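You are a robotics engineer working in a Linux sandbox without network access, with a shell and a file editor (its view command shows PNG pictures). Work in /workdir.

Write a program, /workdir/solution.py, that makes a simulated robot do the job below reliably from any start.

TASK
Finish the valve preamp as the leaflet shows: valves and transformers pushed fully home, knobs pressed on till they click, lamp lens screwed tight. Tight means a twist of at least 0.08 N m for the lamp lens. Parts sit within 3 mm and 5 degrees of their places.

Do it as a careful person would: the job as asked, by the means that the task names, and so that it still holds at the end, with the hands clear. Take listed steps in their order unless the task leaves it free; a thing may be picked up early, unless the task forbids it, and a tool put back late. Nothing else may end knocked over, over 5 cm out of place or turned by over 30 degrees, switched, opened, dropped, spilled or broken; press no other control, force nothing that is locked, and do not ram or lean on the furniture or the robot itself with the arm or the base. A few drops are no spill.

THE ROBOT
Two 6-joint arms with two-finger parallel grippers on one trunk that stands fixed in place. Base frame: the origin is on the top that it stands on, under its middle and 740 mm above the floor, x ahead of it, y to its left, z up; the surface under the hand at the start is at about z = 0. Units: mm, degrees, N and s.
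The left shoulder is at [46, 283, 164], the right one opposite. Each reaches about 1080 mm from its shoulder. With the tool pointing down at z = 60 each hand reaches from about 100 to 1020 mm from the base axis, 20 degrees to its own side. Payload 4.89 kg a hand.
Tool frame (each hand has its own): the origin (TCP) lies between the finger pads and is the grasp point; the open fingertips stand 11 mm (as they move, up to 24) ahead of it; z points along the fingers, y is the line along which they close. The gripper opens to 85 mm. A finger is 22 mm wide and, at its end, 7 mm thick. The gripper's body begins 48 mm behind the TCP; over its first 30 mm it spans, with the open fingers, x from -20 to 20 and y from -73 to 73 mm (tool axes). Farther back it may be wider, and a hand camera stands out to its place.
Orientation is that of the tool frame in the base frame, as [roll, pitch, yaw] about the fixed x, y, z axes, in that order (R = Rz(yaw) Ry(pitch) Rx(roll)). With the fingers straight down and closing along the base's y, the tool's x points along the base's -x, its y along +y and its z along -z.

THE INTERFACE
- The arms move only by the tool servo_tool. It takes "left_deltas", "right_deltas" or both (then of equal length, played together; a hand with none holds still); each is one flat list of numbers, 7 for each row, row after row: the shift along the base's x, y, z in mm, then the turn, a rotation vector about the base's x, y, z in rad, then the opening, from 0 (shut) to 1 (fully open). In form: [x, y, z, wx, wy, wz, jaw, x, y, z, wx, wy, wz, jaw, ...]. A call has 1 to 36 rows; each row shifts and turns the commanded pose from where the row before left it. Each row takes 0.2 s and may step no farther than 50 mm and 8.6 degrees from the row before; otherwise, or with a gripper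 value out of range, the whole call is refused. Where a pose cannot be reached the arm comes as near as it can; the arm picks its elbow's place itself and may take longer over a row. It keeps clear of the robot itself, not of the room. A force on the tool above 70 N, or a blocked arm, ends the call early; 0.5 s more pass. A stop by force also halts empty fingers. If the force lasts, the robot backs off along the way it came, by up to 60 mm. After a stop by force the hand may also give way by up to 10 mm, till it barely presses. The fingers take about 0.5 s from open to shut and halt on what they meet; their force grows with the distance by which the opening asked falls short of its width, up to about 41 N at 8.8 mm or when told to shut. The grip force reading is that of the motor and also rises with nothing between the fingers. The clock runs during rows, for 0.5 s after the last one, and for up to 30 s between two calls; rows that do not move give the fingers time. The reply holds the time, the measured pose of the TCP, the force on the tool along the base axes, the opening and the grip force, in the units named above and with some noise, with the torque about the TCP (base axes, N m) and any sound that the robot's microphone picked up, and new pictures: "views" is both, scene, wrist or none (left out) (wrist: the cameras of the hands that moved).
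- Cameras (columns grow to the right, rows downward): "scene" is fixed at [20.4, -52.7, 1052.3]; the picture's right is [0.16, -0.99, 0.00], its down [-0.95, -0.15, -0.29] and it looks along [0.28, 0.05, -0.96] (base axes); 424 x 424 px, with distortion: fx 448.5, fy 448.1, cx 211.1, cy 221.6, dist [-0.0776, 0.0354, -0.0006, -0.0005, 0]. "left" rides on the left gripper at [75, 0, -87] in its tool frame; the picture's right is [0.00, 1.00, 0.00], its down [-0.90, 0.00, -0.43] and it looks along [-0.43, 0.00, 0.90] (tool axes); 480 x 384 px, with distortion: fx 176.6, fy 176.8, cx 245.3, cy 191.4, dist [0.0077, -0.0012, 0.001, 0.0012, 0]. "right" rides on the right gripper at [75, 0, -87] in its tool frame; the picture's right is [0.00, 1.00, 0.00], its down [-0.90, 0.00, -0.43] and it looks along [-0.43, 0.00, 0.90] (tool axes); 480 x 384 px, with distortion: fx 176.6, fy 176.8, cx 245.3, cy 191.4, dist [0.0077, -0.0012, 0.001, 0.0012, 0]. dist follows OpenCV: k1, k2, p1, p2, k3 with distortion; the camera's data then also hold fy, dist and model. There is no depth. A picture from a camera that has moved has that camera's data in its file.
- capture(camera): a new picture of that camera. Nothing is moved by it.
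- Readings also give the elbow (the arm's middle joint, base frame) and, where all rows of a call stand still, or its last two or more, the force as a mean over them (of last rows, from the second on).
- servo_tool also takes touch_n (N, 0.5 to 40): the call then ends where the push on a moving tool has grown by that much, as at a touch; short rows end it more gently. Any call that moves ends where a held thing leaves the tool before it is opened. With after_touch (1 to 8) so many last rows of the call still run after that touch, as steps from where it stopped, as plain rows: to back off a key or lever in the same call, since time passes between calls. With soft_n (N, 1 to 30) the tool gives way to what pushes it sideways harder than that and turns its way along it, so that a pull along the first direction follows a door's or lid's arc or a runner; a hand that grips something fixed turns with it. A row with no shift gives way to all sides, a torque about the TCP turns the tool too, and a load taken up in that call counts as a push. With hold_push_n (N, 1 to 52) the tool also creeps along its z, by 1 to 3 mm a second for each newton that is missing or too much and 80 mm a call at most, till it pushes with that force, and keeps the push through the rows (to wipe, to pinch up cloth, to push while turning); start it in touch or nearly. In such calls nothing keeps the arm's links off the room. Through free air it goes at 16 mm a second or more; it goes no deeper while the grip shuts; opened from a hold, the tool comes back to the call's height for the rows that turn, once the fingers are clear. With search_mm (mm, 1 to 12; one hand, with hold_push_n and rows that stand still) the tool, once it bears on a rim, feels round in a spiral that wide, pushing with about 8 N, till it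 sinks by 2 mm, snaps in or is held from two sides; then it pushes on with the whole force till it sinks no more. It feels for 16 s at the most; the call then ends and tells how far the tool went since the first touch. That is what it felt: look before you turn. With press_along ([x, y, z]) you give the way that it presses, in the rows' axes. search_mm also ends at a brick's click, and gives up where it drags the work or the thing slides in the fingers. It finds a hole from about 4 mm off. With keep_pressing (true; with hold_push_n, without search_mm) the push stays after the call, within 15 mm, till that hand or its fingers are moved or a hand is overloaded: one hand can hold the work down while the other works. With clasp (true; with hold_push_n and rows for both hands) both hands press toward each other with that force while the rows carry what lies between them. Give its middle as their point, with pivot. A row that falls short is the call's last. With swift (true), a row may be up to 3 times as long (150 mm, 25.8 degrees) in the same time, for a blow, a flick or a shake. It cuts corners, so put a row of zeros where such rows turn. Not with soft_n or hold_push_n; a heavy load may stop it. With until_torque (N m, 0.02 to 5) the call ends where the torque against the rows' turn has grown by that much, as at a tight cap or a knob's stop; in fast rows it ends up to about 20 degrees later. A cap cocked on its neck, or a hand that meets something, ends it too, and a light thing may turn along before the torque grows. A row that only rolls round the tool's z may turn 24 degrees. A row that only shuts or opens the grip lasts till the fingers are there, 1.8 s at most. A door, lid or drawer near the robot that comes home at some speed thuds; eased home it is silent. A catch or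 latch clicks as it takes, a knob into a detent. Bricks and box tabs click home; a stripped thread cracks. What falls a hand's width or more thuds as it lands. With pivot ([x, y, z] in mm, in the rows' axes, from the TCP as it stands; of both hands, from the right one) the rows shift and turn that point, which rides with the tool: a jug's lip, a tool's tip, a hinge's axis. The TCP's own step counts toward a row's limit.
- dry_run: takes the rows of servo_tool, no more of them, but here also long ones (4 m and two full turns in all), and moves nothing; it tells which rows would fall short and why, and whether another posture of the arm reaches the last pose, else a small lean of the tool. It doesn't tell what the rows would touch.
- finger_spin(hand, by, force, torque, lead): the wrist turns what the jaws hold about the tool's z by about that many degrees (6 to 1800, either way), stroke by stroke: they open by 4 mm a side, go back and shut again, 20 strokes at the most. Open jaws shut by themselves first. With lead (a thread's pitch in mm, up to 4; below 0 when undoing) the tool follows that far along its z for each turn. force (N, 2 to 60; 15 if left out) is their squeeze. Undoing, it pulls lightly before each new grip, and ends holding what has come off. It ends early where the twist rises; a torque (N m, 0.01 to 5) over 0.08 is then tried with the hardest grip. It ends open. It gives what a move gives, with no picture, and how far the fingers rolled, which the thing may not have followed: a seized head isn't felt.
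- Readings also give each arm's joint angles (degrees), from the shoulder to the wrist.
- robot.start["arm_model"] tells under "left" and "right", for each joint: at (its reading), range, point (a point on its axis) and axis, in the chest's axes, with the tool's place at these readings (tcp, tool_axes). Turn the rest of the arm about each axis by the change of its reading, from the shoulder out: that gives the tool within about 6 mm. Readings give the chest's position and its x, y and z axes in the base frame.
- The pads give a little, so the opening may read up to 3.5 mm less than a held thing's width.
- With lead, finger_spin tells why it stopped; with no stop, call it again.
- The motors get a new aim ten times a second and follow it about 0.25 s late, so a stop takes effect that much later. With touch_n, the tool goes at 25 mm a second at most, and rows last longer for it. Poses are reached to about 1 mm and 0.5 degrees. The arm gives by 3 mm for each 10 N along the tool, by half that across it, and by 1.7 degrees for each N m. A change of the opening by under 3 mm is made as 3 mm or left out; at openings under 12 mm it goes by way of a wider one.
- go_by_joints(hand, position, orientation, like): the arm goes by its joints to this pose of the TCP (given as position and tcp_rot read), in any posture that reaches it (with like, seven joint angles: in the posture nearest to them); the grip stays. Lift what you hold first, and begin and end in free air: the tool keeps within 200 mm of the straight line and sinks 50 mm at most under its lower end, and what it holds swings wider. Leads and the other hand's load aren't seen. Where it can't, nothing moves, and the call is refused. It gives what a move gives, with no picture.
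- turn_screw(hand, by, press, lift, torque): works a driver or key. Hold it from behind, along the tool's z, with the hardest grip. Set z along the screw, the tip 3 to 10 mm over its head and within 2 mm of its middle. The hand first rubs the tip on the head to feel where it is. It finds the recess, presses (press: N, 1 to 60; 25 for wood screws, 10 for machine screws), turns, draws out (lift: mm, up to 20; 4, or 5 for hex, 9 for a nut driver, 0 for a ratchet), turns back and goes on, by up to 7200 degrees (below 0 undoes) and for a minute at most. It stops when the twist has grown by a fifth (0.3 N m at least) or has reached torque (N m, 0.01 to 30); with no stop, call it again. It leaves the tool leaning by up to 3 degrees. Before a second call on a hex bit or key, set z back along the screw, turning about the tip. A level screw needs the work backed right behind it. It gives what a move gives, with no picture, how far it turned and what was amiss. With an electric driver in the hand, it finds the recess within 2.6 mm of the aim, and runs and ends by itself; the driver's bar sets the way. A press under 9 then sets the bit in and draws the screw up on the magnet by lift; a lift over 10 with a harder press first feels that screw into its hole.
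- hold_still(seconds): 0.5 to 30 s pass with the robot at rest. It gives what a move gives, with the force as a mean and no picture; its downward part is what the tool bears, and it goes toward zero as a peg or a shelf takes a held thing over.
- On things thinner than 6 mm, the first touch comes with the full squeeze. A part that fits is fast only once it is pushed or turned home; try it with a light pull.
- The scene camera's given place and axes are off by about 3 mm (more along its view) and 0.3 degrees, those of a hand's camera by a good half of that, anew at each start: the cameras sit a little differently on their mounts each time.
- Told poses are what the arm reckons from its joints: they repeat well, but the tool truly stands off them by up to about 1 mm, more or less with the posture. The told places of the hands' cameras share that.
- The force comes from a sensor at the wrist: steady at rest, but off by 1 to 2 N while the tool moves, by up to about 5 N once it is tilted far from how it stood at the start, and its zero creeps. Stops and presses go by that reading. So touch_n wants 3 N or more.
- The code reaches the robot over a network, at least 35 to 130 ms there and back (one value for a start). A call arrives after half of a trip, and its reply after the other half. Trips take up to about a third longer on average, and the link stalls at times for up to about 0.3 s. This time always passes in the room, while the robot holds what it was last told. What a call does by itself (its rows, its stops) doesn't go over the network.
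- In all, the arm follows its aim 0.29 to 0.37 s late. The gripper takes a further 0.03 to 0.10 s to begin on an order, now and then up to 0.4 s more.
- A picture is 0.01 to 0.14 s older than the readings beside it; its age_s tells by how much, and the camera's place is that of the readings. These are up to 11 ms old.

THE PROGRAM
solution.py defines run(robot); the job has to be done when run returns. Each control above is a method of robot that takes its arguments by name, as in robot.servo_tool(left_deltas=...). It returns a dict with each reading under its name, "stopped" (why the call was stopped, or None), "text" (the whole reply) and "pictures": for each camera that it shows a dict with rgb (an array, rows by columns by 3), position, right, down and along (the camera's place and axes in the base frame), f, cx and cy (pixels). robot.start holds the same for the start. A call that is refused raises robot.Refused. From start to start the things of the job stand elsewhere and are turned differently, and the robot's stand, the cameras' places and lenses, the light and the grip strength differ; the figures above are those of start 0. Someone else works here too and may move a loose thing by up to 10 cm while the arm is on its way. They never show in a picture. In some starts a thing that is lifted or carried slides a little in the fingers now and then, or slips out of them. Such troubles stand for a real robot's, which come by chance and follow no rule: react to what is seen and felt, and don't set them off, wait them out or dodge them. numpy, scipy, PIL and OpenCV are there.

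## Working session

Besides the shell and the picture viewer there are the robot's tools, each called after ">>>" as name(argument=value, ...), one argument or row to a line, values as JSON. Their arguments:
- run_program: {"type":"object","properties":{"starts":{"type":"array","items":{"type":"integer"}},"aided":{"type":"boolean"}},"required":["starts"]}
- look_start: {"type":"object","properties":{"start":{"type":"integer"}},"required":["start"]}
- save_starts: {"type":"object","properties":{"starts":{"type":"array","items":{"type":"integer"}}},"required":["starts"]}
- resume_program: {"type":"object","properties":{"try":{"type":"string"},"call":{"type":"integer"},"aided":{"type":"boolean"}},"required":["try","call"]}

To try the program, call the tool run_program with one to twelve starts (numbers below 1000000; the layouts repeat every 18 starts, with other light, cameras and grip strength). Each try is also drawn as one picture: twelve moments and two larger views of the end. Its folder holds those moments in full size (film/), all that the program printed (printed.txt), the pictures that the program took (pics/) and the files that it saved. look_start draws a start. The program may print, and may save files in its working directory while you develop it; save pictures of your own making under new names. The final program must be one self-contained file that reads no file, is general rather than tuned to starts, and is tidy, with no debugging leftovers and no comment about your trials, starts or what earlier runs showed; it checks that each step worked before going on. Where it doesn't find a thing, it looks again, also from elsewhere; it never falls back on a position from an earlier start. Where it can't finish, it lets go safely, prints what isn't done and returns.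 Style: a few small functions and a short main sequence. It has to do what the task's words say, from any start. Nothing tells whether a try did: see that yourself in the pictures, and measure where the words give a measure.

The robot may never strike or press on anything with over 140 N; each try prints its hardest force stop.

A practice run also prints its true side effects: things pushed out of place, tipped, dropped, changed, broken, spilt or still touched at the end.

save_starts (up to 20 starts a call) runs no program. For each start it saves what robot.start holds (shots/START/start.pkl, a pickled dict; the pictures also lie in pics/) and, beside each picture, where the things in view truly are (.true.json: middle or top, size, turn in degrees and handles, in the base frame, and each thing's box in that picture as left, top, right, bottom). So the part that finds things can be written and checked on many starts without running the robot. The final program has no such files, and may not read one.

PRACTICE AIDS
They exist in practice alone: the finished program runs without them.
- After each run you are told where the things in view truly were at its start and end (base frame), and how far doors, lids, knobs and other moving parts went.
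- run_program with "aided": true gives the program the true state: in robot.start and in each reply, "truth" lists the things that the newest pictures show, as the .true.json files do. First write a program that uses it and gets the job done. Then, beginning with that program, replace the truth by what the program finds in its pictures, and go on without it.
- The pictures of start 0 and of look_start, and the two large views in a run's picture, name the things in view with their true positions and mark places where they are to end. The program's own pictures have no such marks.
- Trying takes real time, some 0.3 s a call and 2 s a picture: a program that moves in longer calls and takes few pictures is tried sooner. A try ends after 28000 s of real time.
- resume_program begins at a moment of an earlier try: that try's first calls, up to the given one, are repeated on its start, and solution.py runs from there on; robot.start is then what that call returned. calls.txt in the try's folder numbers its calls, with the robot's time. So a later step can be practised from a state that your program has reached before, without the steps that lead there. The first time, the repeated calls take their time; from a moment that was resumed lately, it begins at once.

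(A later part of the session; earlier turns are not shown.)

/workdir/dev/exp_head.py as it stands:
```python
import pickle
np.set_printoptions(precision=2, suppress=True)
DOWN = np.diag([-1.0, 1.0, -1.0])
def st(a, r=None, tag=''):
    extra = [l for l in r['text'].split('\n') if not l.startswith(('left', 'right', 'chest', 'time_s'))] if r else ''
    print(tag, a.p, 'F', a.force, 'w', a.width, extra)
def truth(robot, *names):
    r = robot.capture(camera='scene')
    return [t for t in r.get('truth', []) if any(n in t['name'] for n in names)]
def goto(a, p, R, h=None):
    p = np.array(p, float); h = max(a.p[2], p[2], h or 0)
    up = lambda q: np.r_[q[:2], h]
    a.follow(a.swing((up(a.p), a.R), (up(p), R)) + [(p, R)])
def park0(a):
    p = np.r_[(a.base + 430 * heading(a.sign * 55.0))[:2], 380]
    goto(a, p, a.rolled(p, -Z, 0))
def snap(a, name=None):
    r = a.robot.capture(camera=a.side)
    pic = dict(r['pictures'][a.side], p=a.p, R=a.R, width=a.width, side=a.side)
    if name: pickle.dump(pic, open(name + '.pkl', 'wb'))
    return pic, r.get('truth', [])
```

>>> run_program(
  starts=[6,7,8,10,11,12,13,14,15,16,17,2],
  aided=true,
)

```text
start 6: the program ran to its end; ended at 2293 s after 1145 calls; force stops 0; side effects: none; picture: runs/032_start6/film.png
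truly, at the start (base frame, mm): tall glass valve middle [415.0, -145.0, 62.0], turned -90.0 degrees; short glass valve middle [343.0, -26.0, 16.0], turned 83.0 degrees; short glass valve middle [353.0, -85.0, 48.0], turned -90.0 degrees; transformer module middle [70.0, -104.0, 17.0], turned 134.0 degrees; metal valve middle [86.0, -199.0, 16.0], turned -54.0 degrees; transformer module middle [519.0, -228.0, 17.0], turned -96.0 degrees; control knob middle [202.0, -235.0, 14.0], turned 34.0 degrees; control knob middle [426.0, 33.0, 10.0], turned 158.0 degrees; control knob middle [105.0, -6.0, 10.0], turned 39.0 degrees; lamp lens middle [268.0, -274.0, 10.0], turned 4.0 degrees; leaflet middle [584.0, -550.0, 133.0], turned -90.0 degrees; leaflet middle [581.0, 39.0, 133.0], turned -89.0 degrees; felt block middle [420.0, -415.0, 13.0], turned -90.0 degrees; tweeter middle [420.0, -325.0, 12.0], turned -90.0 degrees; crossover board middle [330.0, -415.0, 14.0], turned -90.0 degrees; speaker cabinet middle [291.0, -550.0, 50.0], turned -90.0 degrees
truly, at the end (base frame, mm): tall glass valve middle [355.0, 185.0, 94.0], turned 91.0 degrees; short glass valve middle [355.0, 51.0, 80.0], turned -44.0 degrees; short glass valve middle [355.0, 118.0, 80.0], turned 44.0 degrees; transformer module middle [292.0, 259.0, 67.0], turned -90.0 degrees; metal valve middle [292.0, 120.0, 71.0], turned 135.0 degrees; metal valve middle [292.0, 190.0, 71.0], turned -90.0 degrees; transformer module middle [292.0, 51.0, 72.0], turned 135.0 degrees; control knob middle [202.0, -235.0, 14.0], turned 34.0 degrees; control knob middle [426.0, 33.0, 10.0], turned 158.0 degrees; control knob middle [240.0, 259.0, 65.0], turned -157.0 degrees; lamp lens middle [268.0, -274.0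, 10.0], turned 4.0 degrees; leaflet middle [584.0, -550.0, 133.0], turned -90.0 degrees; felt block middle [420.0, -415.0, 13.0], turned -90.0 degrees; crossover board middle [330.0, -415.0, 14.0], turned -90.0 degrees; tweeter middle [420.0, -325.0, 12.0], turned -90.0 degrees; speaker cabinet middle [291.0, -550.0, 50.0], turned -90.0 degrees
Setback: there is no way to the metal valve
Setback: the left hand did not get the knob
Setback: the right hand did not get the knob
Setback: the right hand did not get the knob
Setback: the right hand did not get the knob
Setback: the right hand did not get the knob
Setback: the right hand did not get the knob
Setback: the right hand did not get the knob
Setback: the right hand did not get the knob
Setback: the right hand did not get the knob
Setback: the right hand did not get the knob
Setback: the right hand did not get the knob
Not done: knob (second shaft), knob (third shaft), lamp lens (POWER)

start 7: the program did not end by itself; ended at 208 s after 110 calls; force stops 0; side effects: none; picture: runs/032_start7/film.png
truly, at the start (base frame, mm): tall glass valve middle [465.0, -95.0, 62.0], turned -90.0 degrees; short glass valve middle [461.0, 53.0, 15.0], turned -22.0 degrees; short glass valve middle [520.0, 27.0, 15.0], turned 8.0 degrees; transformer module middle [327.0, 24.0, 17.0], turned -1.0 degrees; metal valve middle [465.0, -35.0, 39.0], turned -90.0 degrees; metal valve middle [403.0, -155.0, 39.0], turned -90.0 degrees; transformer module middle [162.0, -100.0, 17.0], turned 57.0 degrees; control knob middle [269.0, -69.0, 14.0], turned -170.0 degrees; control knob middle [204.0, -186.0, 10.0], turned 64.0 degrees; control knob middle [541.0, -166.0, 10.0], turned 95.0 degrees; lamp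 lens middle [483.0, 129.0, 10.0], turned 3.0 degrees; leaflet middle [634.0, 90.0, 133.0], turned -90.0 degrees; leaflet middle [634.0, -500.0, 133.0], turned -90.0 degrees; tweeter middle [470.0, -275.0, 12.0], turned -90.0 degrees; felt block middle [470.0, -365.0, 13.0], turned -90.0 degrees; preamp chassis middle [350.0, 205.0, 52.0], turned -90.0 degrees
truly, at the end (base frame, mm): tall glass valve middle [465.0, -95.0, 62.0], turned -90.0 degrees; short glass valve middle [461.0, 53.0, 15.0], turned -22.0 degrees; short glass valve middle [520.0, 27.0, 15.0], turned 8.0 degrees; transformer module middle [327.0, 24.0, 17.0], turned -1.0 degrees; metal valve middle [465.0, -35.0, 39.0], turned -90.0 degrees; metal valve middle [403.0, -155.0, 39.0], turned -90.0 degrees; transformer module middle [162.0, -100.0, 17.0], turned 57.0 degrees; control knob middle [269.0, -69.0, 14.0], turned -170.0 degrees; control knob middle [204.0, -186.0, 10.0], turned 64.0 degrees; control knob middle [541.0, -166.0, 10.0], turned 95.0 degrees; lamp lens middle [483.0, 129.0, 10.0], turned 3.0 degrees; preamp chassis middle [350.0, 205.0, 52.0], turned -90.0 degrees; leaflet middle [634.0, 90.0, 133.0], turned -90.0 degrees; valve rack middle [370.0, -95.0, 10.0], turned -90.0 degrees; yellow band t-shirt middle [578.0, 645.0, 35.0], its own corners (two of the hem, then the upper outer ends) [[659.0, 640.0, 2.0], [583.0, 622.0, 1.0], [562.0, 743.0, 1.0], [639.0, 572.0, 3.0]], the middle of its top edge [486.0, 698.0, 2.0], 17% lying open

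start 8: the program did not end by itself; ended at 133 s after 92 calls; force stops 0; side effects: none; picture: runs/032_start8/film.png
truly, at the start (base frame, mm): tall glass valve middle [630.0, -187.0, 20.0], turned 176.0 degrees; short glass valve middle [464.0, 24.0, 15.0], turned 179.0 degrees; transformer module middle [358.0, 27.0, 17.0], turned 66.0 degrees; metal valve middle [285.0, -223.0, 15.0], turned 14.0 degrees; transformer module middle [257.0, -67.0, 21.0], turned 89.0 degrees; control knob middle [269.0, -174.0, 14.0], turned -105.0 degrees; lamp lens middle [522.0, -215.0, 10.0], turned -92.0 degrees; leaflet middle [631.0, 111.0, 133.0], turned -90.0 degrees; leaflet middle [634.0, -500.0, 133.0], turned -90.0 degrees; tweeter middle [470.0, -275.0, 12.0], turned -90.0 degrees; felt block middle [470.0, -365.0, 13.0], turned -90.0 degrees; woofer middle [380.0, -275.0, 19.0], turned -90.0 degrees; preamp chassis middle [350.0, 205.0, 52.0], turned -90.0 degrees; crossover board middle [380.0, -365.0, 14.0], turned -90.0 degrees; port tube middle [295.0, -275.0, 18.0], turned -90.0 degrees; speaker cabinet middle [341.0, -500.0, 50.0], turned -90.0 degrees
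truly, at the end (base frame, mm): tall glass valve middle [630.0, -187.0, 20.0], turned 176.0 degrees; short glass valve middle [464.0, 24.0, 15.0], turned 179.0 degrees; short glass valve middle [128.0, -201.0, 16.0], turned -107.0 degrees; transformer module middle [358.0, 27.0, 17.0], turned 66.0 degrees; metal valve middle [128.0, 91.0, 16.0], turned 23.0 degrees; metal valve middle [285.0, -223.0, 15.0], turned 14.0 degrees; transformer module middle [257.0, -67.0, 21.0], turned 89.0 degrees; control knob middle [126.0, -7.0, 10.0], turned -176.0 degrees; control knob middle [178.0, -73.0, 10.0], turned -161.0 degrees; control knob middle [269.0, -174.0, 14.0], turned -105.0 degrees; lamp lens middle [522.0, -215.0, 10.0], turned -92.0 degrees; preamp chassis middle [350.0, 205.0, 52.0], turned -90.0 degrees; leaflet middle [634.0, -500.0, 133.0], turned -90.0 degrees; speaker cabinet middle [341.0, -500.0, 50.0], turned -90.0 degrees; felt block middle [470.0, -365.0, 13.0], turned -90.0 degrees; crossover board middle [380.0, -365.0, 14.0], turned -90.0 degrees

start 10: the program ran to its end; ended at 2571 s after 1128 calls; force stops 0; side effects: none; picture: runs/032_start10/film.png
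truly, at the start (base frame, mm): tall glass valve middle [585.0, -214.0, 20.0], turned -124.0 degrees; short glass valve middle [283.0, -109.0, 19.0], turned -99.0 degrees; short glass valve middle [169.0, 77.0, 16.0], turned 117.0 degrees; metal valve middle [175.0, -150.0, 15.0], turned 67.0 degrees; metal valve middle [292.0, -228.0, 16.0], turned -102.0 degrees; transformer module middle [369.0, 24.0, 17.0], turned -179.0 degrees; control knob middle [270.0, 12.0, 12.0], turned 35.0 degrees; control knob middle [172.0, -75.0, 10.0], turned -66.0 degrees; control knob middle [231.0, -165.0, 10.0], turned 162.0 degrees; lamp lens middle [198.0, -13.0, 10.0], turned 15.0 degrees; leaflet middle [634.0, -500.0, 133.0], turned -90.0 degrees; leaflet middle [634.0, 90.0, 133.0], turned -90.0 degrees; preamp chassis middle [350.0, 205.0, 52.0], turned -90.0 degrees; felt block middle [470.0, -365.0, 13.0], turned -90.0 degrees; tweeter middle [470.0, -275.0, 12.0], turned -90.0 degrees; woofer middle [380.0, -275.0, 19.0], turned -90.0 degrees
truly, at the end (base frame, mm): tall glass valve middle [405.0, 235.0, 94.0], turned 180.0 degrees; short glass valve middle [405.0, 101.0, 80.0], turned -180.0 degrees; short glass valve middle [405.0, 168.0, 80.0], turned -180.0 degrees; transformer module middle [342.0, 309.0, 67.0], turned -90.0 degrees; metal valve middle [342.0, 240.0, 71.0], turned 90.0 degrees; metal valve middle [342.0, 170.0, 71.0], turned 135.0 degrees; transformer module middle [342.0, 101.0, 72.0], turned 135.0 degrees; control knob middle [290.0, 170.0, 65.0], turned -85.0 degrees; control knob middle [290.0, 309.0, 65.0], turned 22.0 degrees; leaflet middle [634.0, -500.0, 133.0], turned -90.0 degrees; speaker cabinet middle [341.0, -500.0, 50.0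], turned -90.0 degrees; felt block middle [470.0, -365.0, 13.0], turned -90.0 degrees; crossover board middle [380.0, -365.0, 14.0], turned -90.0 degrees; baffle board middle [390.0, -670.0, 27.0], turned -90.0 degrees; thumb nut middle [285.0, -390.0, 7.0], turned 90.0 degrees; tweeter middle [470.0, -275.0, 12.0], turned -90.0 degrees

start 11: the simulator could not run this start; take another

start 12: the program did not end by itself; ended at 142 s after 94 calls; force stops 0; side effects: none; picture: runs/032_start12/film.png
truly, at the start (base frame, mm): tall glass valve middle [592.0, -82.0, 20.0], turned 144.0 degrees; short glass valve middle [139.0, 164.0, 16.0], turned 177.0 degrees; short glass valve middle [403.0, 65.0, 48.0], turned -90.0 degrees; transformer module middle [445.0, -121.0, 18.0], turned -104.0 degrees; metal valve middle [505.0, 116.0, 15.0], turned 45.0 degrees; metal valve middle [109.0, -83.0, 15.0], turned 165.0 degrees; transformer module middle [261.0, -103.0, 20.0], turned -155.0 degrees; control knob middle [45.0, 114.0, 10.0], turned 142.0 degrees; control knob middle [100.0, 2.0, 10.0], turned -48.0 degrees; control knob middle [266.0, 41.0, 14.0], turned -35.0 degrees; lamp lens middle [224.0, 121.0, 10.0], turned 151.0 degrees; leaflet middle [634.0, 190.0, 133.0], turned -90.0 degrees; tweeter middle [470.0, -175.0, 12.0], turned -90.0 degrees; woofer middle [380.0, -175.0, 19.0], turned -90.0 degrees; felt block middle [470.0, -265.0, 13.0], turned -90.0 degrees; valve rack middle [370.0, 5.0, 10.0], turned -90.0 degrees
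truly, at the end (base frame, mm): tall glass valve middle [592.0, -82.0, 20.0], turned 144.0 degrees; short glass valve middle [139.0, 164.0, 16.0], turned 177.0 degrees; short glass valve middle [403.0, 65.0, 48.0], turned -90.0 degrees; transformer module middle [445.0, -121.0, 18.0], turned -104.0 degrees; metal valve middle [505.0, 116.0, 15.0], turned 45.0 degrees; metal valve middle [109.0, -83.0, 15.0], turned 165.0 degrees; transformer module middle [261.0, -103.0, 20.0], turned -155.0 degrees; control knob middle [45.0, 114.0, 10.0], turned 142.0 degrees; control knob middle [100.0, 2.0, 10.0], turned -48.0 degrees; control knob middle [266.0, 41.0, 14.0], turned -35.0 degrees; lamp lens middle [224.0, 121.0, 10.0], turned 151.0 degrees; preamp chassis middle [350.0, 305.0, 52.0], turned -90.0 degrees; leaflet middle [634.0, -400.0, 133.0], turned -90.0 degrees; baffle board middle [390.0, -570.0, 27.0], turned -90.0 degrees; speaker cabinet middle [341.0, -400.0, 50.0], turned -90.0 degrees; baffle rest middle [369.0, -570.0, 11.0], turned -90.0 degrees

start 13: the simulator could not run this start; take another

start 14: the simulator could not run this start; take another

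start 15: the program ran to its end; ended at 2114 s after 957 calls; force stops 0; side effects: none; picture: runs/032_start15/film.png
truly, at the start (base frame, mm): tall glass valve middle [210.0, -101.0, 20.0], turned -141.0 degrees; short glass valve middle [277.0, 72.0, 15.0], turned 115.0 degrees; short glass valve middle [490.0, 80.0, 16.0], turned 61.0 degrees; transformer module middle [128.0, 140.0, 17.0], turned 16.0 degrees; metal valve middle [285.0, -107.0, 19.0], turned -6.0 degrees; metal valve middle [599.0, -119.0, 16.0], turned 95.0 degrees; transformer module middle [509.0, -171.0, 17.0], turned 77.0 degrees; control knob middle [123.0, 68.0, 10.0], turned -156.0 degrees; control knob middle [164.0, 0.0, 10.0], turned -79.0 degrees; control knob middle [115.0, -143.0, 10.0], turned 150.0 degrees; lamp lens middle [298.0, -178.0, 10.0], turned 73.0 degrees; leaflet middle [634.0, 140.0, 133.0], turned -90.0 degrees; leaflet middle [634.0, -450.0, 133.0], turned -90.0 degrees; felt block middle [470.0, -315.0, 13.0], turned -90.0 degrees; tweeter middle [470.0, -225.0, 12.0], turned -90.0 degrees; crossover board middle [380.0, -315.0, 14.0], turned -90.0 degrees
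truly, at the end (base frame, mm): tall glass valve middle [405.0, 285.0, 94.0], turned -46.0 degrees; short glass valve middle [405.0, 151.0, 80.0], turned -135.0 degrees; short glass valve middle [405.0, 218.0, 80.0], turned -180.0 degrees; transformer module middle [342.0, 359.0, 67.0], turned -89.0 degrees; metal valve middle [342.0, 290.0, 71.0], turned 90.0 degrees; metal valve middle [342.0, 220.0, 71.0], turned -180.0 degrees; transformer module middle [342.0, 151.0, 72.0], turned 135.0 degrees; control knob middle [290.0, 290.0, 65.0], turned -67.0 degrees; control knob middle [290.0, 220.0, 65.0], turned 26.0 degrees; control knob middle [290.0, 359.0, 65.0], turned -104.0 degrees; lamp lens middle [290.0, 151.0, 65.0], turned -155.0 degrees; leaflet middle [634.0, -450.0, 133.0], turned -90.0 degrees; speaker cabinet middle [341.0, -450.0, 50.0], turned -90.0 degrees; baffle board middle [390.0, -620.0, 27.0], turned -90.0 degrees; felt block middle [470.0, -315.0, 13.0], turned -90.0 degrees; baffle rest middle [369.0, -620.0, 11.0], turned -90.0 degrees

start 16: the program ran to its end; ended at 2459 s after 1098 calls; force stops 0; side effects: none; picture: runs/032_start16/film.png
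truly, at the start (base frame, mm): tall glass valve middle [554.0, -160.0, 20.0], turned -57.0 degrees; short glass valve middle [284.0, 45.0, 19.0], turned 90.0 degrees; short glass valve middle [194.0, 117.0, 15.0], turned 99.0 degrees; transformer module middle [497.0, 107.0, 17.0], turned 160.0 degrees; metal valve middle [116.0, -95.0, 15.0], turned 114.0 degrees; metal valve middle [433.0, -200.0, 15.0], turned 131.0 degrees; transformer module middle [98.0, 85.0, 17.0], turned -3.0 degrees; control knob middle [377.0, 63.0, 10.0], turned 36.0 degrees; control knob middle [252.0, -31.0, 14.0], turned -173.0 degrees; control knob middle [244.0, -249.0, 10.0], turned -32.0 degrees; lamp lens middle [186.0, -88.0, 10.0], turned -173.0 degrees; tweeter middle [471.0, -226.0, 12.0], turned -87.0 degrees; leaflet middle [634.0, 140.0, 133.0], turned -90.0 degrees; woofer middle [380.0, -225.0, 19.0], turned -90.0 degrees; valve rack middle [370.0, -45.0, 10.0], turned -90.0 degrees; felt block middle [470.0, -315.0, 13.0], turned -90.0 degrees
truly, at the end (base frame, mm): tall glass valve middle [405.0, 285.0, 94.0], turned 90.0 degrees; short glass valve middle [405.0, 218.0, 80.0], turned 180.0 degrees; short glass valve middle [405.0, 151.0, 80.0], turned 135.0 degrees; transformer module middle [342.0, 359.0, 67.0], turned -135.0 degrees; metal valve middle [342.0, 290.0, 71.0], turned 90.0 degrees; metal valve middle [342.0, 220.0, 71.0], turned -90.0 degrees; transformer module middle [342.0, 151.0, 72.0], turned 135.0 degrees; control knob middle [290.0, 359.0, 65.0], turned 112.0 degrees; control knob middle [290.0, 290.0, 65.0], turned 68.0 degrees; control knob middle [290.0, 220.0, 65.0], turned -77.0 degrees; lamp lens middle [290.0, 151.0, 65.0], turned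 -37.0 degrees; leaflet middle [634.0, -450.0, 133.0], turned -90.0 degrees; speaker cabinet middle [341.0, -450.0, 50.0], turned -90.0 degrees; baffle board middle [390.0, -620.0, 27.0], turned -90.0 degrees; felt block middle [470.0, -315.0, 13.0], turned -90.0 degrees; baffle rest middle [369.0, -620.0, 11.0], turned -90.0 degrees
Setback: the red transformer seems to have moved

start 17: the program ran to its end; ended at 2764 s after 1332 calls; force stops 0; side effects: none; picture: runs/032_start17/film.png
truly, at the start (base frame, mm): tall glass valve middle [465.0, 5.0, 62.0], turned -90.0 degrees; short glass valve middle [94.0, 121.0, 15.0], turned 84.0 degrees; short glass valve middle [388.0, 124.0, 16.0], turned 93.0 degrees; transformer module middle [123.0, -85.0, 17.0], turned 40.0 degrees; metal valve middle [608.0, -62.0, 16.0], turned 29.0 degrees; metal valve middle [109.0, 56.0, 16.0], turned -173.0 degrees; transformer module middle [262.0, 40.0, 22.0], turned 174.0 degrees; control knob middle [527.0, -89.0, 10.0], turned 152.0 degrees; control knob middle [208.0, 14.0, 10.0], turned 164.0 degrees; control knob middle [485.0, 118.0, 10.0], turned 90.0 degrees; lamp lens middle [194.0, 170.0, 10.0], turned -173.0 degrees; preamp chassis middle [350.0, 305.0, 52.0], turned -90.0 degrees; leaflet middle [623.0, 204.0, 133.0], turned -90.0 degrees; tweeter middle [470.0, -175.0, 12.0], turned -90.0 degrees; valve rack middle [370.0, 5.0, 10.0], turned -90.0 degrees; woofer middle [380.0, -175.0, 19.0], turned -90.0 degrees
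truly, at the end (base frame, mm): tall glass valve middle [405.0, 335.0, 94.0], turned 90.0 degrees; short glass valve middle [405.0, 268.0, 80.0], turned 135.0 degrees; short glass valve middle [405.0, 201.0, 80.0], turned 135.0 degrees; transformer module middle [342.0, 409.0, 67.0], turned -90.0 degrees; metal valve middle [342.0, 340.0, 71.0], turned -90.0 degrees; metal valve middle [342.0, 270.0, 71.0], turned -180.0 degrees; transformer module middle [342.0, 201.0, 72.0], turned -89.0 degrees; control knob middle [176.0, -15.0, 12.0], turned -130.0 degrees; control knob middle [290.0, 340.0, 65.0], turned -91.0 degrees; control knob middle [290.0, 409.0, 65.0], turned -165.0 degrees; lamp lens middle [194.0, 170.0, 10.0], turned -173.0 degrees; leaflet middle [634.0, -400.0, 133.0], turned -90.0 degrees; baffle board middle [390.0, -570.0, 27.0], turned -90.0 degrees; speaker cabinet middle [341.0, -400.0, 50.0], turned -90.0 degrees; baffle rest middle [369.0, -570.0, 11.0], turned -90.0 degrees; felt block middle [470.0, -265.0, 13.0], turned -90.0 degrees
Setback: the right arm can't bring the metal valve to its place
Setback: the knob did not click home
Setback: the right hand did not get the knob
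Setback: the knob seems to have moved
Setback: the right hand did not get the knob
Setback: the left hand did not get the knob
Setback: the left hand did not get the knob
Setback: the left hand did not get the knob
Setback: the left hand did not get the knob
Setback: the left hand did not get the knob
Setback: the left hand did not get the knob
Not done: knob (third shaft), lamp lens (POWER)

start 2: the program ran to its end; ended at 1727 s after 813 calls; force stops 0; side effects: none; picture: runs/032_start2/film.png
truly, at the start (base frame, mm): tall glass valve middle [415.0, -45.0, 62.0], turned -90.0 degrees; short glass valve middle [110.0, -191.0, 16.0], turned 76.0 degrees; short glass valve middle [308.0, 76.0, 16.0], turned 72.0 degrees; transformer module middle [217.0, 76.0, 17.0], turned 112.0 degrees; metal valve middle [535.0, -162.0, 16.0], turned 14.0 degrees; metal valve middle [166.0, -192.0, 16.0], turned 41.0 degrees; transformer module middle [327.0, -165.0, 17.0], turned -98.0 degrees; control knob middle [430.0, 143.0, 10.0], turned -112.0 degrees; control knob middle [60.0, 71.0, 10.0], turned -22.0 degrees; control knob middle [434.0, 65.0, 10.0], turned 132.0 degrees; lamp lens middle [217.0, 0.0, 14.0], turned -167.0 degrees; leaflet middle [570.0, 170.0, 133.0], turned -90.0 degrees; tweeter middle [420.0, -225.0, 12.0], turned -90.0 degrees; leaflet middle [584.0, -450.0, 133.0], turned -90.0 degrees; felt block middle [420.0, -315.0, 13.0], turned -90.0 degrees; woofer middle [330.0, -225.0, 19.0], turned -90.0 degrees
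truly, at the end (base frame, mm): tall glass valve middle [355.0, 285.0, 94.0], turned 91.0 degrees; short glass valve middle [355.0, 218.0, 80.0], turned -134.0 degrees; short glass valve middle [355.0, 151.0, 80.0], turned 91.0 degrees; transformer module middle [292.0, 359.0, 67.0], turned -45.0 degrees; metal valve middle [292.0, 220.0, 71.0], turned -91.0 degrees; metal valve middle [292.0, 290.0, 71.0], turned -180.0 degrees; transformer module middle [292.0, 151.0, 72.0], turned -135.0 degrees; control knob middle [430.0, 143.0, 10.0], turned -112.0 degrees; control knob middle [60.0, 71.0, 10.0], turned -22.0 degrees; control knob middle [434.0, 65.0, 10.0], turned 132.0 degrees; lamp lens middle [217.0, 0.0, 14.0], turned -167.0 degrees; leaflet middle [584.0, -450.0, 133.0], turned -90.0 degrees; speaker cabinet middle [291.0, -450.0, 50.0], turned -90.0 degrees; yellow band t-shirt middle [528.0, 695.0, 35.0], its own corners (two of the hem, then the upper outer ends) [[609.0, 690.0, 2.0], [533.0, 672.0, 1.0], [512.0, 793.0, 1.0], [589.0, 622.0, 3.0]], the middle of its top edge [436.0, 748.0, 2.0], 17% lying open; baffle board middle [340.0, -620.0, 27.0], turned -90.0 degrees; felt block middle [420.0, -315.0, 13.0], turned -90.0 degrees
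Setback: no hand reaches first shaft
Setback: no hand reaches first shaft
Setback: no hand reaches first shaft
Setback: no hand reaches first shaft
Setback: no hand reaches first shaft
Setback: no hand reaches first shaft
Setback: no hand reaches first shaft
Setback: no hand reaches first shaft
Setback: no hand reaches first shaft
Setback: no hand reaches first shaft
Not done: knob (first shaft), knob (second shaft), knob (third shaft), lamp lens (POWER)
```

```bash
cd /workdir; dmesg 2>/dev/null | grep -i -E "oom|killed" | tail -8; for s in 7 8 12; do tail -3 runs/032_start$s/printed.txt; tail -2 runs/032_start$s/log.txt | cut -c1-200; done; ls runs | grep 032; free -m; tail -qn1 runs/032_start*/log.txt | cut -c1-100
```

```text
032_start10
032_start11
032_start12
032_start13
032_start14
032_start15
032_start16
032_start17
032_start2
032_start6
032_start7
032_start8
               total        used        free      shared  buff/cache   available
Mem:            3984         378        3418          13         417        3606
Swap:              0           0           0
1128 2570 end real 3701
 957 2114 end real 3216
1098 2458 end real 3591
1332 2763 end real 3741
 813 1720 end real 2805
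1145 2293 end real 3353
```

```bash
cd /workdir; grep -n -B3 -A1 "no way to the metal" runs/032_start6/log.txt | cut -c1-200; grep -A14 "===== knob first" runs/032_start6/log.txt | head -30| cut -c1-200; grep -m1 -A14 "===== knob second" runs/032_start6/log.txt | cut -c1-200; echo; grep -B8 -A6 "can't bring" runs/032_start17/log.txt | cut -c1-200;  grep -B16 -A40 "did not click" runs/032_start17/log.txt | cut -c1-200; echo; tail -5 runs/032_start2/dry.txt; wc -l runs/032*/dry.txt
```

```text
69- 457  960  put down metal(100 160 16) ax(-0.26 0.97 0.00) c0.59 e0.52
70- 482  996 inspect l metal(99 162 15) ax(-0.24 0.96 -0.12) c0.61 e0.55 moved (-0.8 2.0 -0.7) err(0.1 0.7 -0.9) tilt95
71- 486 1008 WAY r metal(99 162 15) ax(-0.24 0.96 -0.12) c0.61 e0.55 room8 lean7 at25 open46 fin l
72: 488 1013 !!! SETBACK there is no way to the metal valve 
73- 488 1013 RECOVER
 701 1457 ===== knob first shaft real 2558 dry 27
 719 1495 inspect l knob(426 34 10) ax(0.00 0.00 1.00) c0.66 e0.43 moved (0.0 -0.0 0.0) err(0.4 0.9 0.0) tilt0
 722 1504 WAY l knob(426 34 10) ax(0.00 0.00 1.00) c0.66 e0.43 room8 lean0 at30 open35 fin l
 730 1520  last look (0.2 -0.1 0.0) c0.50 e0.38 err(0.4 0.9 0.0) tilt0
 731 1524    l (425.6 34.0 34.8) F (-0.1 -0.1 2.2) w 35.5 P foot 0.0 stopped in row 10 (left hand): touch
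 734 1528 !!! SETBACK the left hand did not get the knob 
 734 1528 RECOVER
 734 1528 ===== knob first shaft real 2616 dry 27
 751 1562 inspect l knob(104 -5 10) ax(0.00 0.00 1.00) c0.53 e0.37 moved (-0.8 -0.6 0.0) err(-0.8 1.1 0.0) tilt0
 754 1572 WAY l knob(104 -5 10) ax(0.00 0.00 1.00) c0.53 e0.37 room8 lean0 at30 open35 fin l
 763 1593  last look (0.3 0.2 0.0) c0.16 e0.30 err(-0.8 1.1 0.0) tilt0
 766 1599  take l w 21.2 of 21.5 miss (-0.2 -0.9 0.3) F (-0.3 -0.4 1.4) held (-3.8 -0.0 20.1) (0.00 0.00 -1.00)
 770 1609  chassis 1 score 0.50 ('(0.5 -0.5 0.0)', 'gap 1.0')
 773 1614  seat l roll 7 w 21.2 err(1.4 0.6 -0.4) tilt0
 779 1633    l (237.0 260.4 85.9) F (0.6 -2.0 1.8) w 21.2 P8 foot 54.9 the left tool went since the first touch: [0.0, 0.7, 0.2] / stopped in row 3 (left hand): it sank and bears again, or is held fro
 779 1633  hole at (1.0 -0.1 0.4) tool (-1.0 0.2 -0.4) dips 2 (12.3 11.1)
 780 1635    l (237.2 260.3 85.7) F (-0.9 -0.5 7.5) w 21.2 P8 foot 54.8 
 789 1650    l (239.8 259.1 99.8) F (0.0 -0.7 2.1) w 0.0 P foot 0.0 stopped in row 10 (left hand): touch
 790 1653    l (239.9 258.8 98.5) F (-9.6 2.1 33.5) w 0.0 P32 foot 0.0 heard: snap
 791 1655  HOME 
 791 1655 ===== knob second shaft real 2738 dry 27
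 809 1685 inspect r knob(427 34 10) ax(0.00 0.00 1.00) c0.65 e0.39 moved (0.3 -0.0 0.0) err(0.8 0.8 0.0) tilt0
 791 1655 ===== knob second shaft real 2738 dry 27
 809 1685 inspect r knob(427 34 10) ax(0.00 0.00 1.00) c0.65 e0.39 moved (0.3 -0.0 0.0) err(0.8 0.8 0.0) tilt0
 813 1698 WAY r knob(427 34 10) ax(0.00 0.00 1.00) c0.65 e0.39 room8 lean0 at30 open35 fin r
 821 1712  last look (0.9 -0.1 0.0) c0.50 e0.41 err(0.8 0.8 0.0) tilt0
 822 1716    r (427.2 34.1 35.5) F (0.1 -0.5 1.2) w 35.5 P foot 0.0 stopped in row 10 (right hand): touch
 825 1720 !!! SETBACK the right hand did not get the knob 
 825 1720 RECOVER
 825 1720 ===== knob second shaft real 2803 dry 28
 843 1749 inspect r knob(427 34 10) ax(0.00 0.00 1.00) c0.65 e0.40 moved (-0.0 -0.0 0.0) err(0.7 0.8 0.0) tilt0
 847 1762 WAY r knob(427 34 10) ax(0.00 0.00 1.00) c0.65 e0.40 room8 lean0 at30 open35 fin r
 855 1777  last look (0.3 -0.2 0.0) c0.57 e0.40 err(0.7 0.8 0.0) tilt0
 856 1781    r (426.3 34.6 35.5) F (0.4 -0.1 1.6) w 36.0 P foot 0.0 stopped in row 10 (right hand): touch
 859 1784 !!! SETBACK the right hand did not get the knob 
 859 1784 RECOVER
 859 1784 ===== knob second shaft real 2860 dry 29

 377  850  HOME 
 377  850 ===== metal valve GAIN A real 1880 dry 5
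 401  882 inspect l metal(111 57 15) ax(-0.26 -0.96 -0.11) c0.62 e0.52 moved (0.2 0.1 0.5) err(1.5 0.5 -1.2) tilt95
 404  893 WAY l metal(111 57 15) ax(-0.26 -0.96 -0.11) c0.62 e0.52 room8 lean6 at20 open46 fin r
 413  913  last look (0.1 0.1 0.0) c0.50 e0.45 err(1.5 0.5 -1.2) tilt95
 416  920  take l w 31.6 of 31.6 miss (0.9 0.1 -0.4) F (1.0 -0.5 0.6) held (-13.3 -0.0 15.2) (-1.00 0.00 0.00)
 428  946  take r w 25.6 of 25.4 miss (-0.3 0.0 -0.4) F (-0.1 0.4 -2.6) held (-0.4 0.0 30.7) (0.00 -0.00 -1.00)
 436  964  chassis 1 score 0.67 ('(0.3 -0.3 0.0)', 'gap 0.6')
 465  964 !!! SETBACK the right arm can't bring the metal valve to its place 
 465  964 RECOVER
 468  985    r (161.2 -199.7 29.1) F (-2.3 -2.1 -2.7) w 25.6 P foot 12.3 stopped in row 20 (right hand): touch
 470  988  put down metal(140 -221 21) ax(0.68 0.69 0.26) c0.62 e0.52
 470  988 ===== metal valve GAIN A real 2053 dry 41
 490 1030 inspect r metal(610 -61 15) ax(0.87 0.48 -0.09) c0.65 e0.53 moved (-0.6 -0.5 -0.4) err(1.7 1.3 -1.3) tilt95
 493 1039 WAY r metal(610 -61 15) ax(0.87 0.48 -0.09) c0.65 e0.53 room8 lean13 at20 open46 fin l
 873 1879  hole at (1.1 0.3 0.7) tool (-1.1 0.0 -0.7) dips 2 (12.9 12.1)
 874 1882    l (291.3 340.3 86.1) F (-1.1 -0.4 6.4) w 20.4 P8 foot 55.1 
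 883 1897    l (290.1 340.2 99.7) F (1.6 -1.1 1.2) w 0.0 P foot 0.0 stopped in row 10 (left hand): touch
 884 1900    l (290.8 340.3 98.4) F (-7.5 -2.6 32.6) w 0.0 P32 foot 0.0 heard: snap
 885 1902  HOME 
 885 1902 ===== knob third shaft real 2967 dry 44
 903 1931 inspect r knob(528 -88 10) ax(0.00 0.00 1.00) c0.53 e0.39 moved (0.3 0.9 0.0) err(1.5 0.9 0.0) tilt0
 906 1941 WAY r knob(528 -88 10) ax(0.00 0.00 1.00) c0.53 e0.39 room8 lean0 at30 open35 fin r
 914 1956  last look (0.1 -1.0 0.0) c0.55 e0.39 err(1.5 0.9 0.0) tilt0
 917 1962  take r w 20.4 of 21.5 miss (0.0 -0.0 -0.3) F (0.1 0.7 -0.6) held (-0.1 -0.0 19.5) (0.01 0.00 -1.00)
 935 1974  chassis 1 score 0.66 ('(0.3 -0.6 0.0)', 'gap 0.6')
 938 1978  seat r roll 45 w 20.4 err(0.4 0.7 -0.7) tilt0
 943 1991  hole at (1.4 -1.9 37.9) tool (-0.6 -2.2 -37.9) dips 2 (42.9 37.9)
 944 1994    r (293.2 269.3 96.7) F (-0.8 -0.3 4.1) w 20.4 P8 foot 67.0 
 952 2008    r (290.9 271.2 90.7) F (-4.0 -7.9 31.1) w 0.0 P32 foot 0.0 
 958 2021    r (290.3 271.1 90.7) F (-7.0 -13.2 47.7) w 0.0 P48 foot 0.0 
 959 2022 !!! SETBACK the knob did not click home 
 959 2022 RECOVER
 959 2022 ===== knob third shaft real 3104 dry 59
 982 2055 inspect l knob(314 269 65) ax(0.00 0.00 1.00) c0.39 e0.44 moved (23.0 -2.5 0.0) err(2.4 3.5 0.7) tilt98
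 987 2062 WAY l knob(314 269 65) ax(0.00 0.00 1.00) c0.39 e0.44 room5 lean0 at30 open35 carry
 992 2072  last look (-2.8 -3.1 0.0) c0.38 e0.30 err(2.4 3.5 0.7) tilt98
 995 2078  take l w 21.2 of 21.5 miss (0.3 -0.1 0.1) F (0.7 -1.0 0.3) held (0.2 0.0 19.9) (0.00 -0.00 -1.00)
 999 2090    l (158.9 -21.5 33.3) F (1.6 -1.0 0.8) w 20.8 P foot 2.4 stopped in row 19 (left hand): touch
1001 2092  put down knob(160 -20 13) ax(-0.00 0.00 1.00) c0.39 e0.44
1017 2126 inspect r knob(159 -17 10) ax(0.00 0.00 1.00) c0.54 e0.34 moved (-1.1 2.8 -2.6) err(1.9 -0.4 -2.0) tilt98
1021 2139 WAY r knob(159 -17 10) ax(0.00 0.00 1.00) c0.54 e0.34 room8 lean0 at30 open35 fin r
1029 2154  last look (1.1 1.5 0.0) c0.25 e0.21 err(1.9 -0.4 -2.0) tilt98
1035 2165 !!! SETBACK the right hand did not get the knob 
1035 2165 RECOVER
1035 2165 ===== knob third shaft real 3229 dry 67
1063 2197 inspect r knob(161 -18 10) ax(0.00 0.00 1.00) c0.55 e0.33 moved (2.3 -0.2 0.0) err(2.2 -0.6 -2.0) tilt98
1067 2210 WAY r knob(161 -18 10) ax(0.00 0.00 1.00) c0.55 e0.33 room8 lean0 at30 open35 fin r
1075 2226 !!! SETBACK the knob seems to have moved 
1075 2226 RECOVER
1075 2226 ===== knob third shaft real 3282 dry 78
1093 2257 inspect r knob(161 -17 10) ax(0.00 0.00 1.00) c0.54 e0.33 moved (-0.2 0.1 0.0) err(2.0 -0.5 -2.0) tilt98
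1097 2269 WAY r knob(161 -17 10) ax(0.00 0.00 1.00) c0.54 e0.33 room8 lean0 at30 open35 fin r
1105 2285  last look (0.6 1.6 0.0) c0.27 e0.21 err(2.0 -0.5 -2.0) tilt98
1111 2296 !!! SETBACK the right hand did not get the knob 
1111 2296 RECOVER
1111 2296 ===== knob third shaft real 3340 dry 79
1139 2330 inspect l knob(162 -18 10) ax(0.00 0.00 1.00) c0.52 e0.36 moved (1.2 -0.9 0.0) err(1.2 -1.4 -2.0) tilt98
1143 2345 WAY l knob(162 -18 10) ax(0.00 0.00 1.00) c0.52 e0.36 room8 lean0 at30 open35 fin l
1151 2362  last look (1.8 -2.1 0.0) c0.18 e0.24 err(1.2 -1.4 -2.0) tilt98
1157 2372 !!! SETBACK the left hand did not get the knob 
1157 2372 RECOVER
1157 2372 ===== knob third shaft real 3406 dry 91
1174 2409 inspect l knob(165 -18 10) ax(0.00 0.00 1.00) c0.51 e0.36 moved (2.7 0.4 0.0) err(1.9 -1.0 -2.0) tilt98
1178 2424 WAY l knob(165 -18 10) ax(0.00 0.00 1.00) c0.51 e0.36 room8 lean0 at30 open35 fin l
1186 2441  last look (1.8 -2.3 0.0) c0.17 e0.24 err(1.9 -1.0 -2.0) tilt98
1192 2452 !!! SETBACK the left hand did not get the knob 
1192 2452 RECOVER
1192 2452 ===== knob third shaft real 3470 dry 91
1209 2489 inspect l knob(167 -17 10) ax(0.00 0.00 1.00) c0.50 e0.35 moved (2.1 0.8 0.0) err(2.0 -1.2 -2.0) tilt98
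1213 2504 WAY l knob(167 -17 10) ax(0.00 0.00 1.00) c0.50 e0.35 room8 lean0 at30 open35 fin l
1221 2520  last look (1.4 -2.6 0.0) c0.17 e0.24 err(2.0 -1.2 -2.0) tilt98

809 left hand would fall short: row 21 (row 21: the arm would meet the robot's body; short by 65.0 mm and 0.0 degrees; no clear posture reaches the last p
810 left hand would fall short: row 22 (row 22: the arm would meet the robot's body; short by 62.0 mm and 0.0 degrees; no clear posture reaches the last p
811 left hand would fall short: row 22 (row 22: the arm would meet the robot's body; short by 62.0 mm and 0.0 degrees; no clear posture reaches the last p
812 left hand would fall short: row 24 (row 24: the arm would meet the robot's body; short by 37.0 mm and 0.0 degrees; no clear posture reaches the last p
813 left hand would fall short: row 24 (row 24: the arm would meet the robot's body; short by 36.0 mm and 0.0 degrees; no clear posture reaches the last p
   55 runs/032_start10/dry.txt
    0 runs/032_start11/dry.txt
    0 runs/032_start12/dry.txt
    0 runs/032_start13/dry.txt
    0 runs/032_start14/dry.txt
   58 runs/032_start15/dry.txt
   76 runs/032_start16/dry.txt
   91 runs/032_start17/dry.txt
   62 runs/032_start2/dry.txt
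   49 runs/032_start6/dry.txt
    0 runs/032_start7/dry.txt
    0 runs/032_start8/dry.txt
  391 total
```

```bash
cd /workdir; ls; wc -l src/*.py; cat build.sh; ls runs | tail -20
```

```text
build.sh
data
dev
dry.txt
log.txt
pics
runs
shots
solution.py
src
start0
truths.py
   45 src/00_head.py
  180 src/10_arm.py
  122 src/20_view.py
   95 src/30_chassis.py
  225 src/40_shapes.py
  173 src/50_bench.py
  238 src/60_plans.py
  231 src/70_world.py
   92 src/75_ways.py
  225 src/80_work.py
   35 src/90_main.py
 1661 total
#!/bin/sh
# usage: build.sh [experiment.py]  (with an experiment, the main module is left out unless KEEP=1)
if [ -n "$1" ]; then
  if [ -n "$KEEP" ]; then cat src/*.py dev/exp_head.py "$1" > solution.py; else cat $(ls src/*.py | grep -v main) dev/exp_head.py "$1" > solution.py; fi
else cat src/*.py > solution.py; fi
cat src/*.py > dev/lib.py
029_start0
029_start1
029_start2
029_start3
029_start4
029_start5
030_start5
031_start5
032_start10
032_start11
032_start12
032_start13
032_start14
032_start15
032_start16
032_start17
032_start2
032_start6
032_start7
032_start8
```

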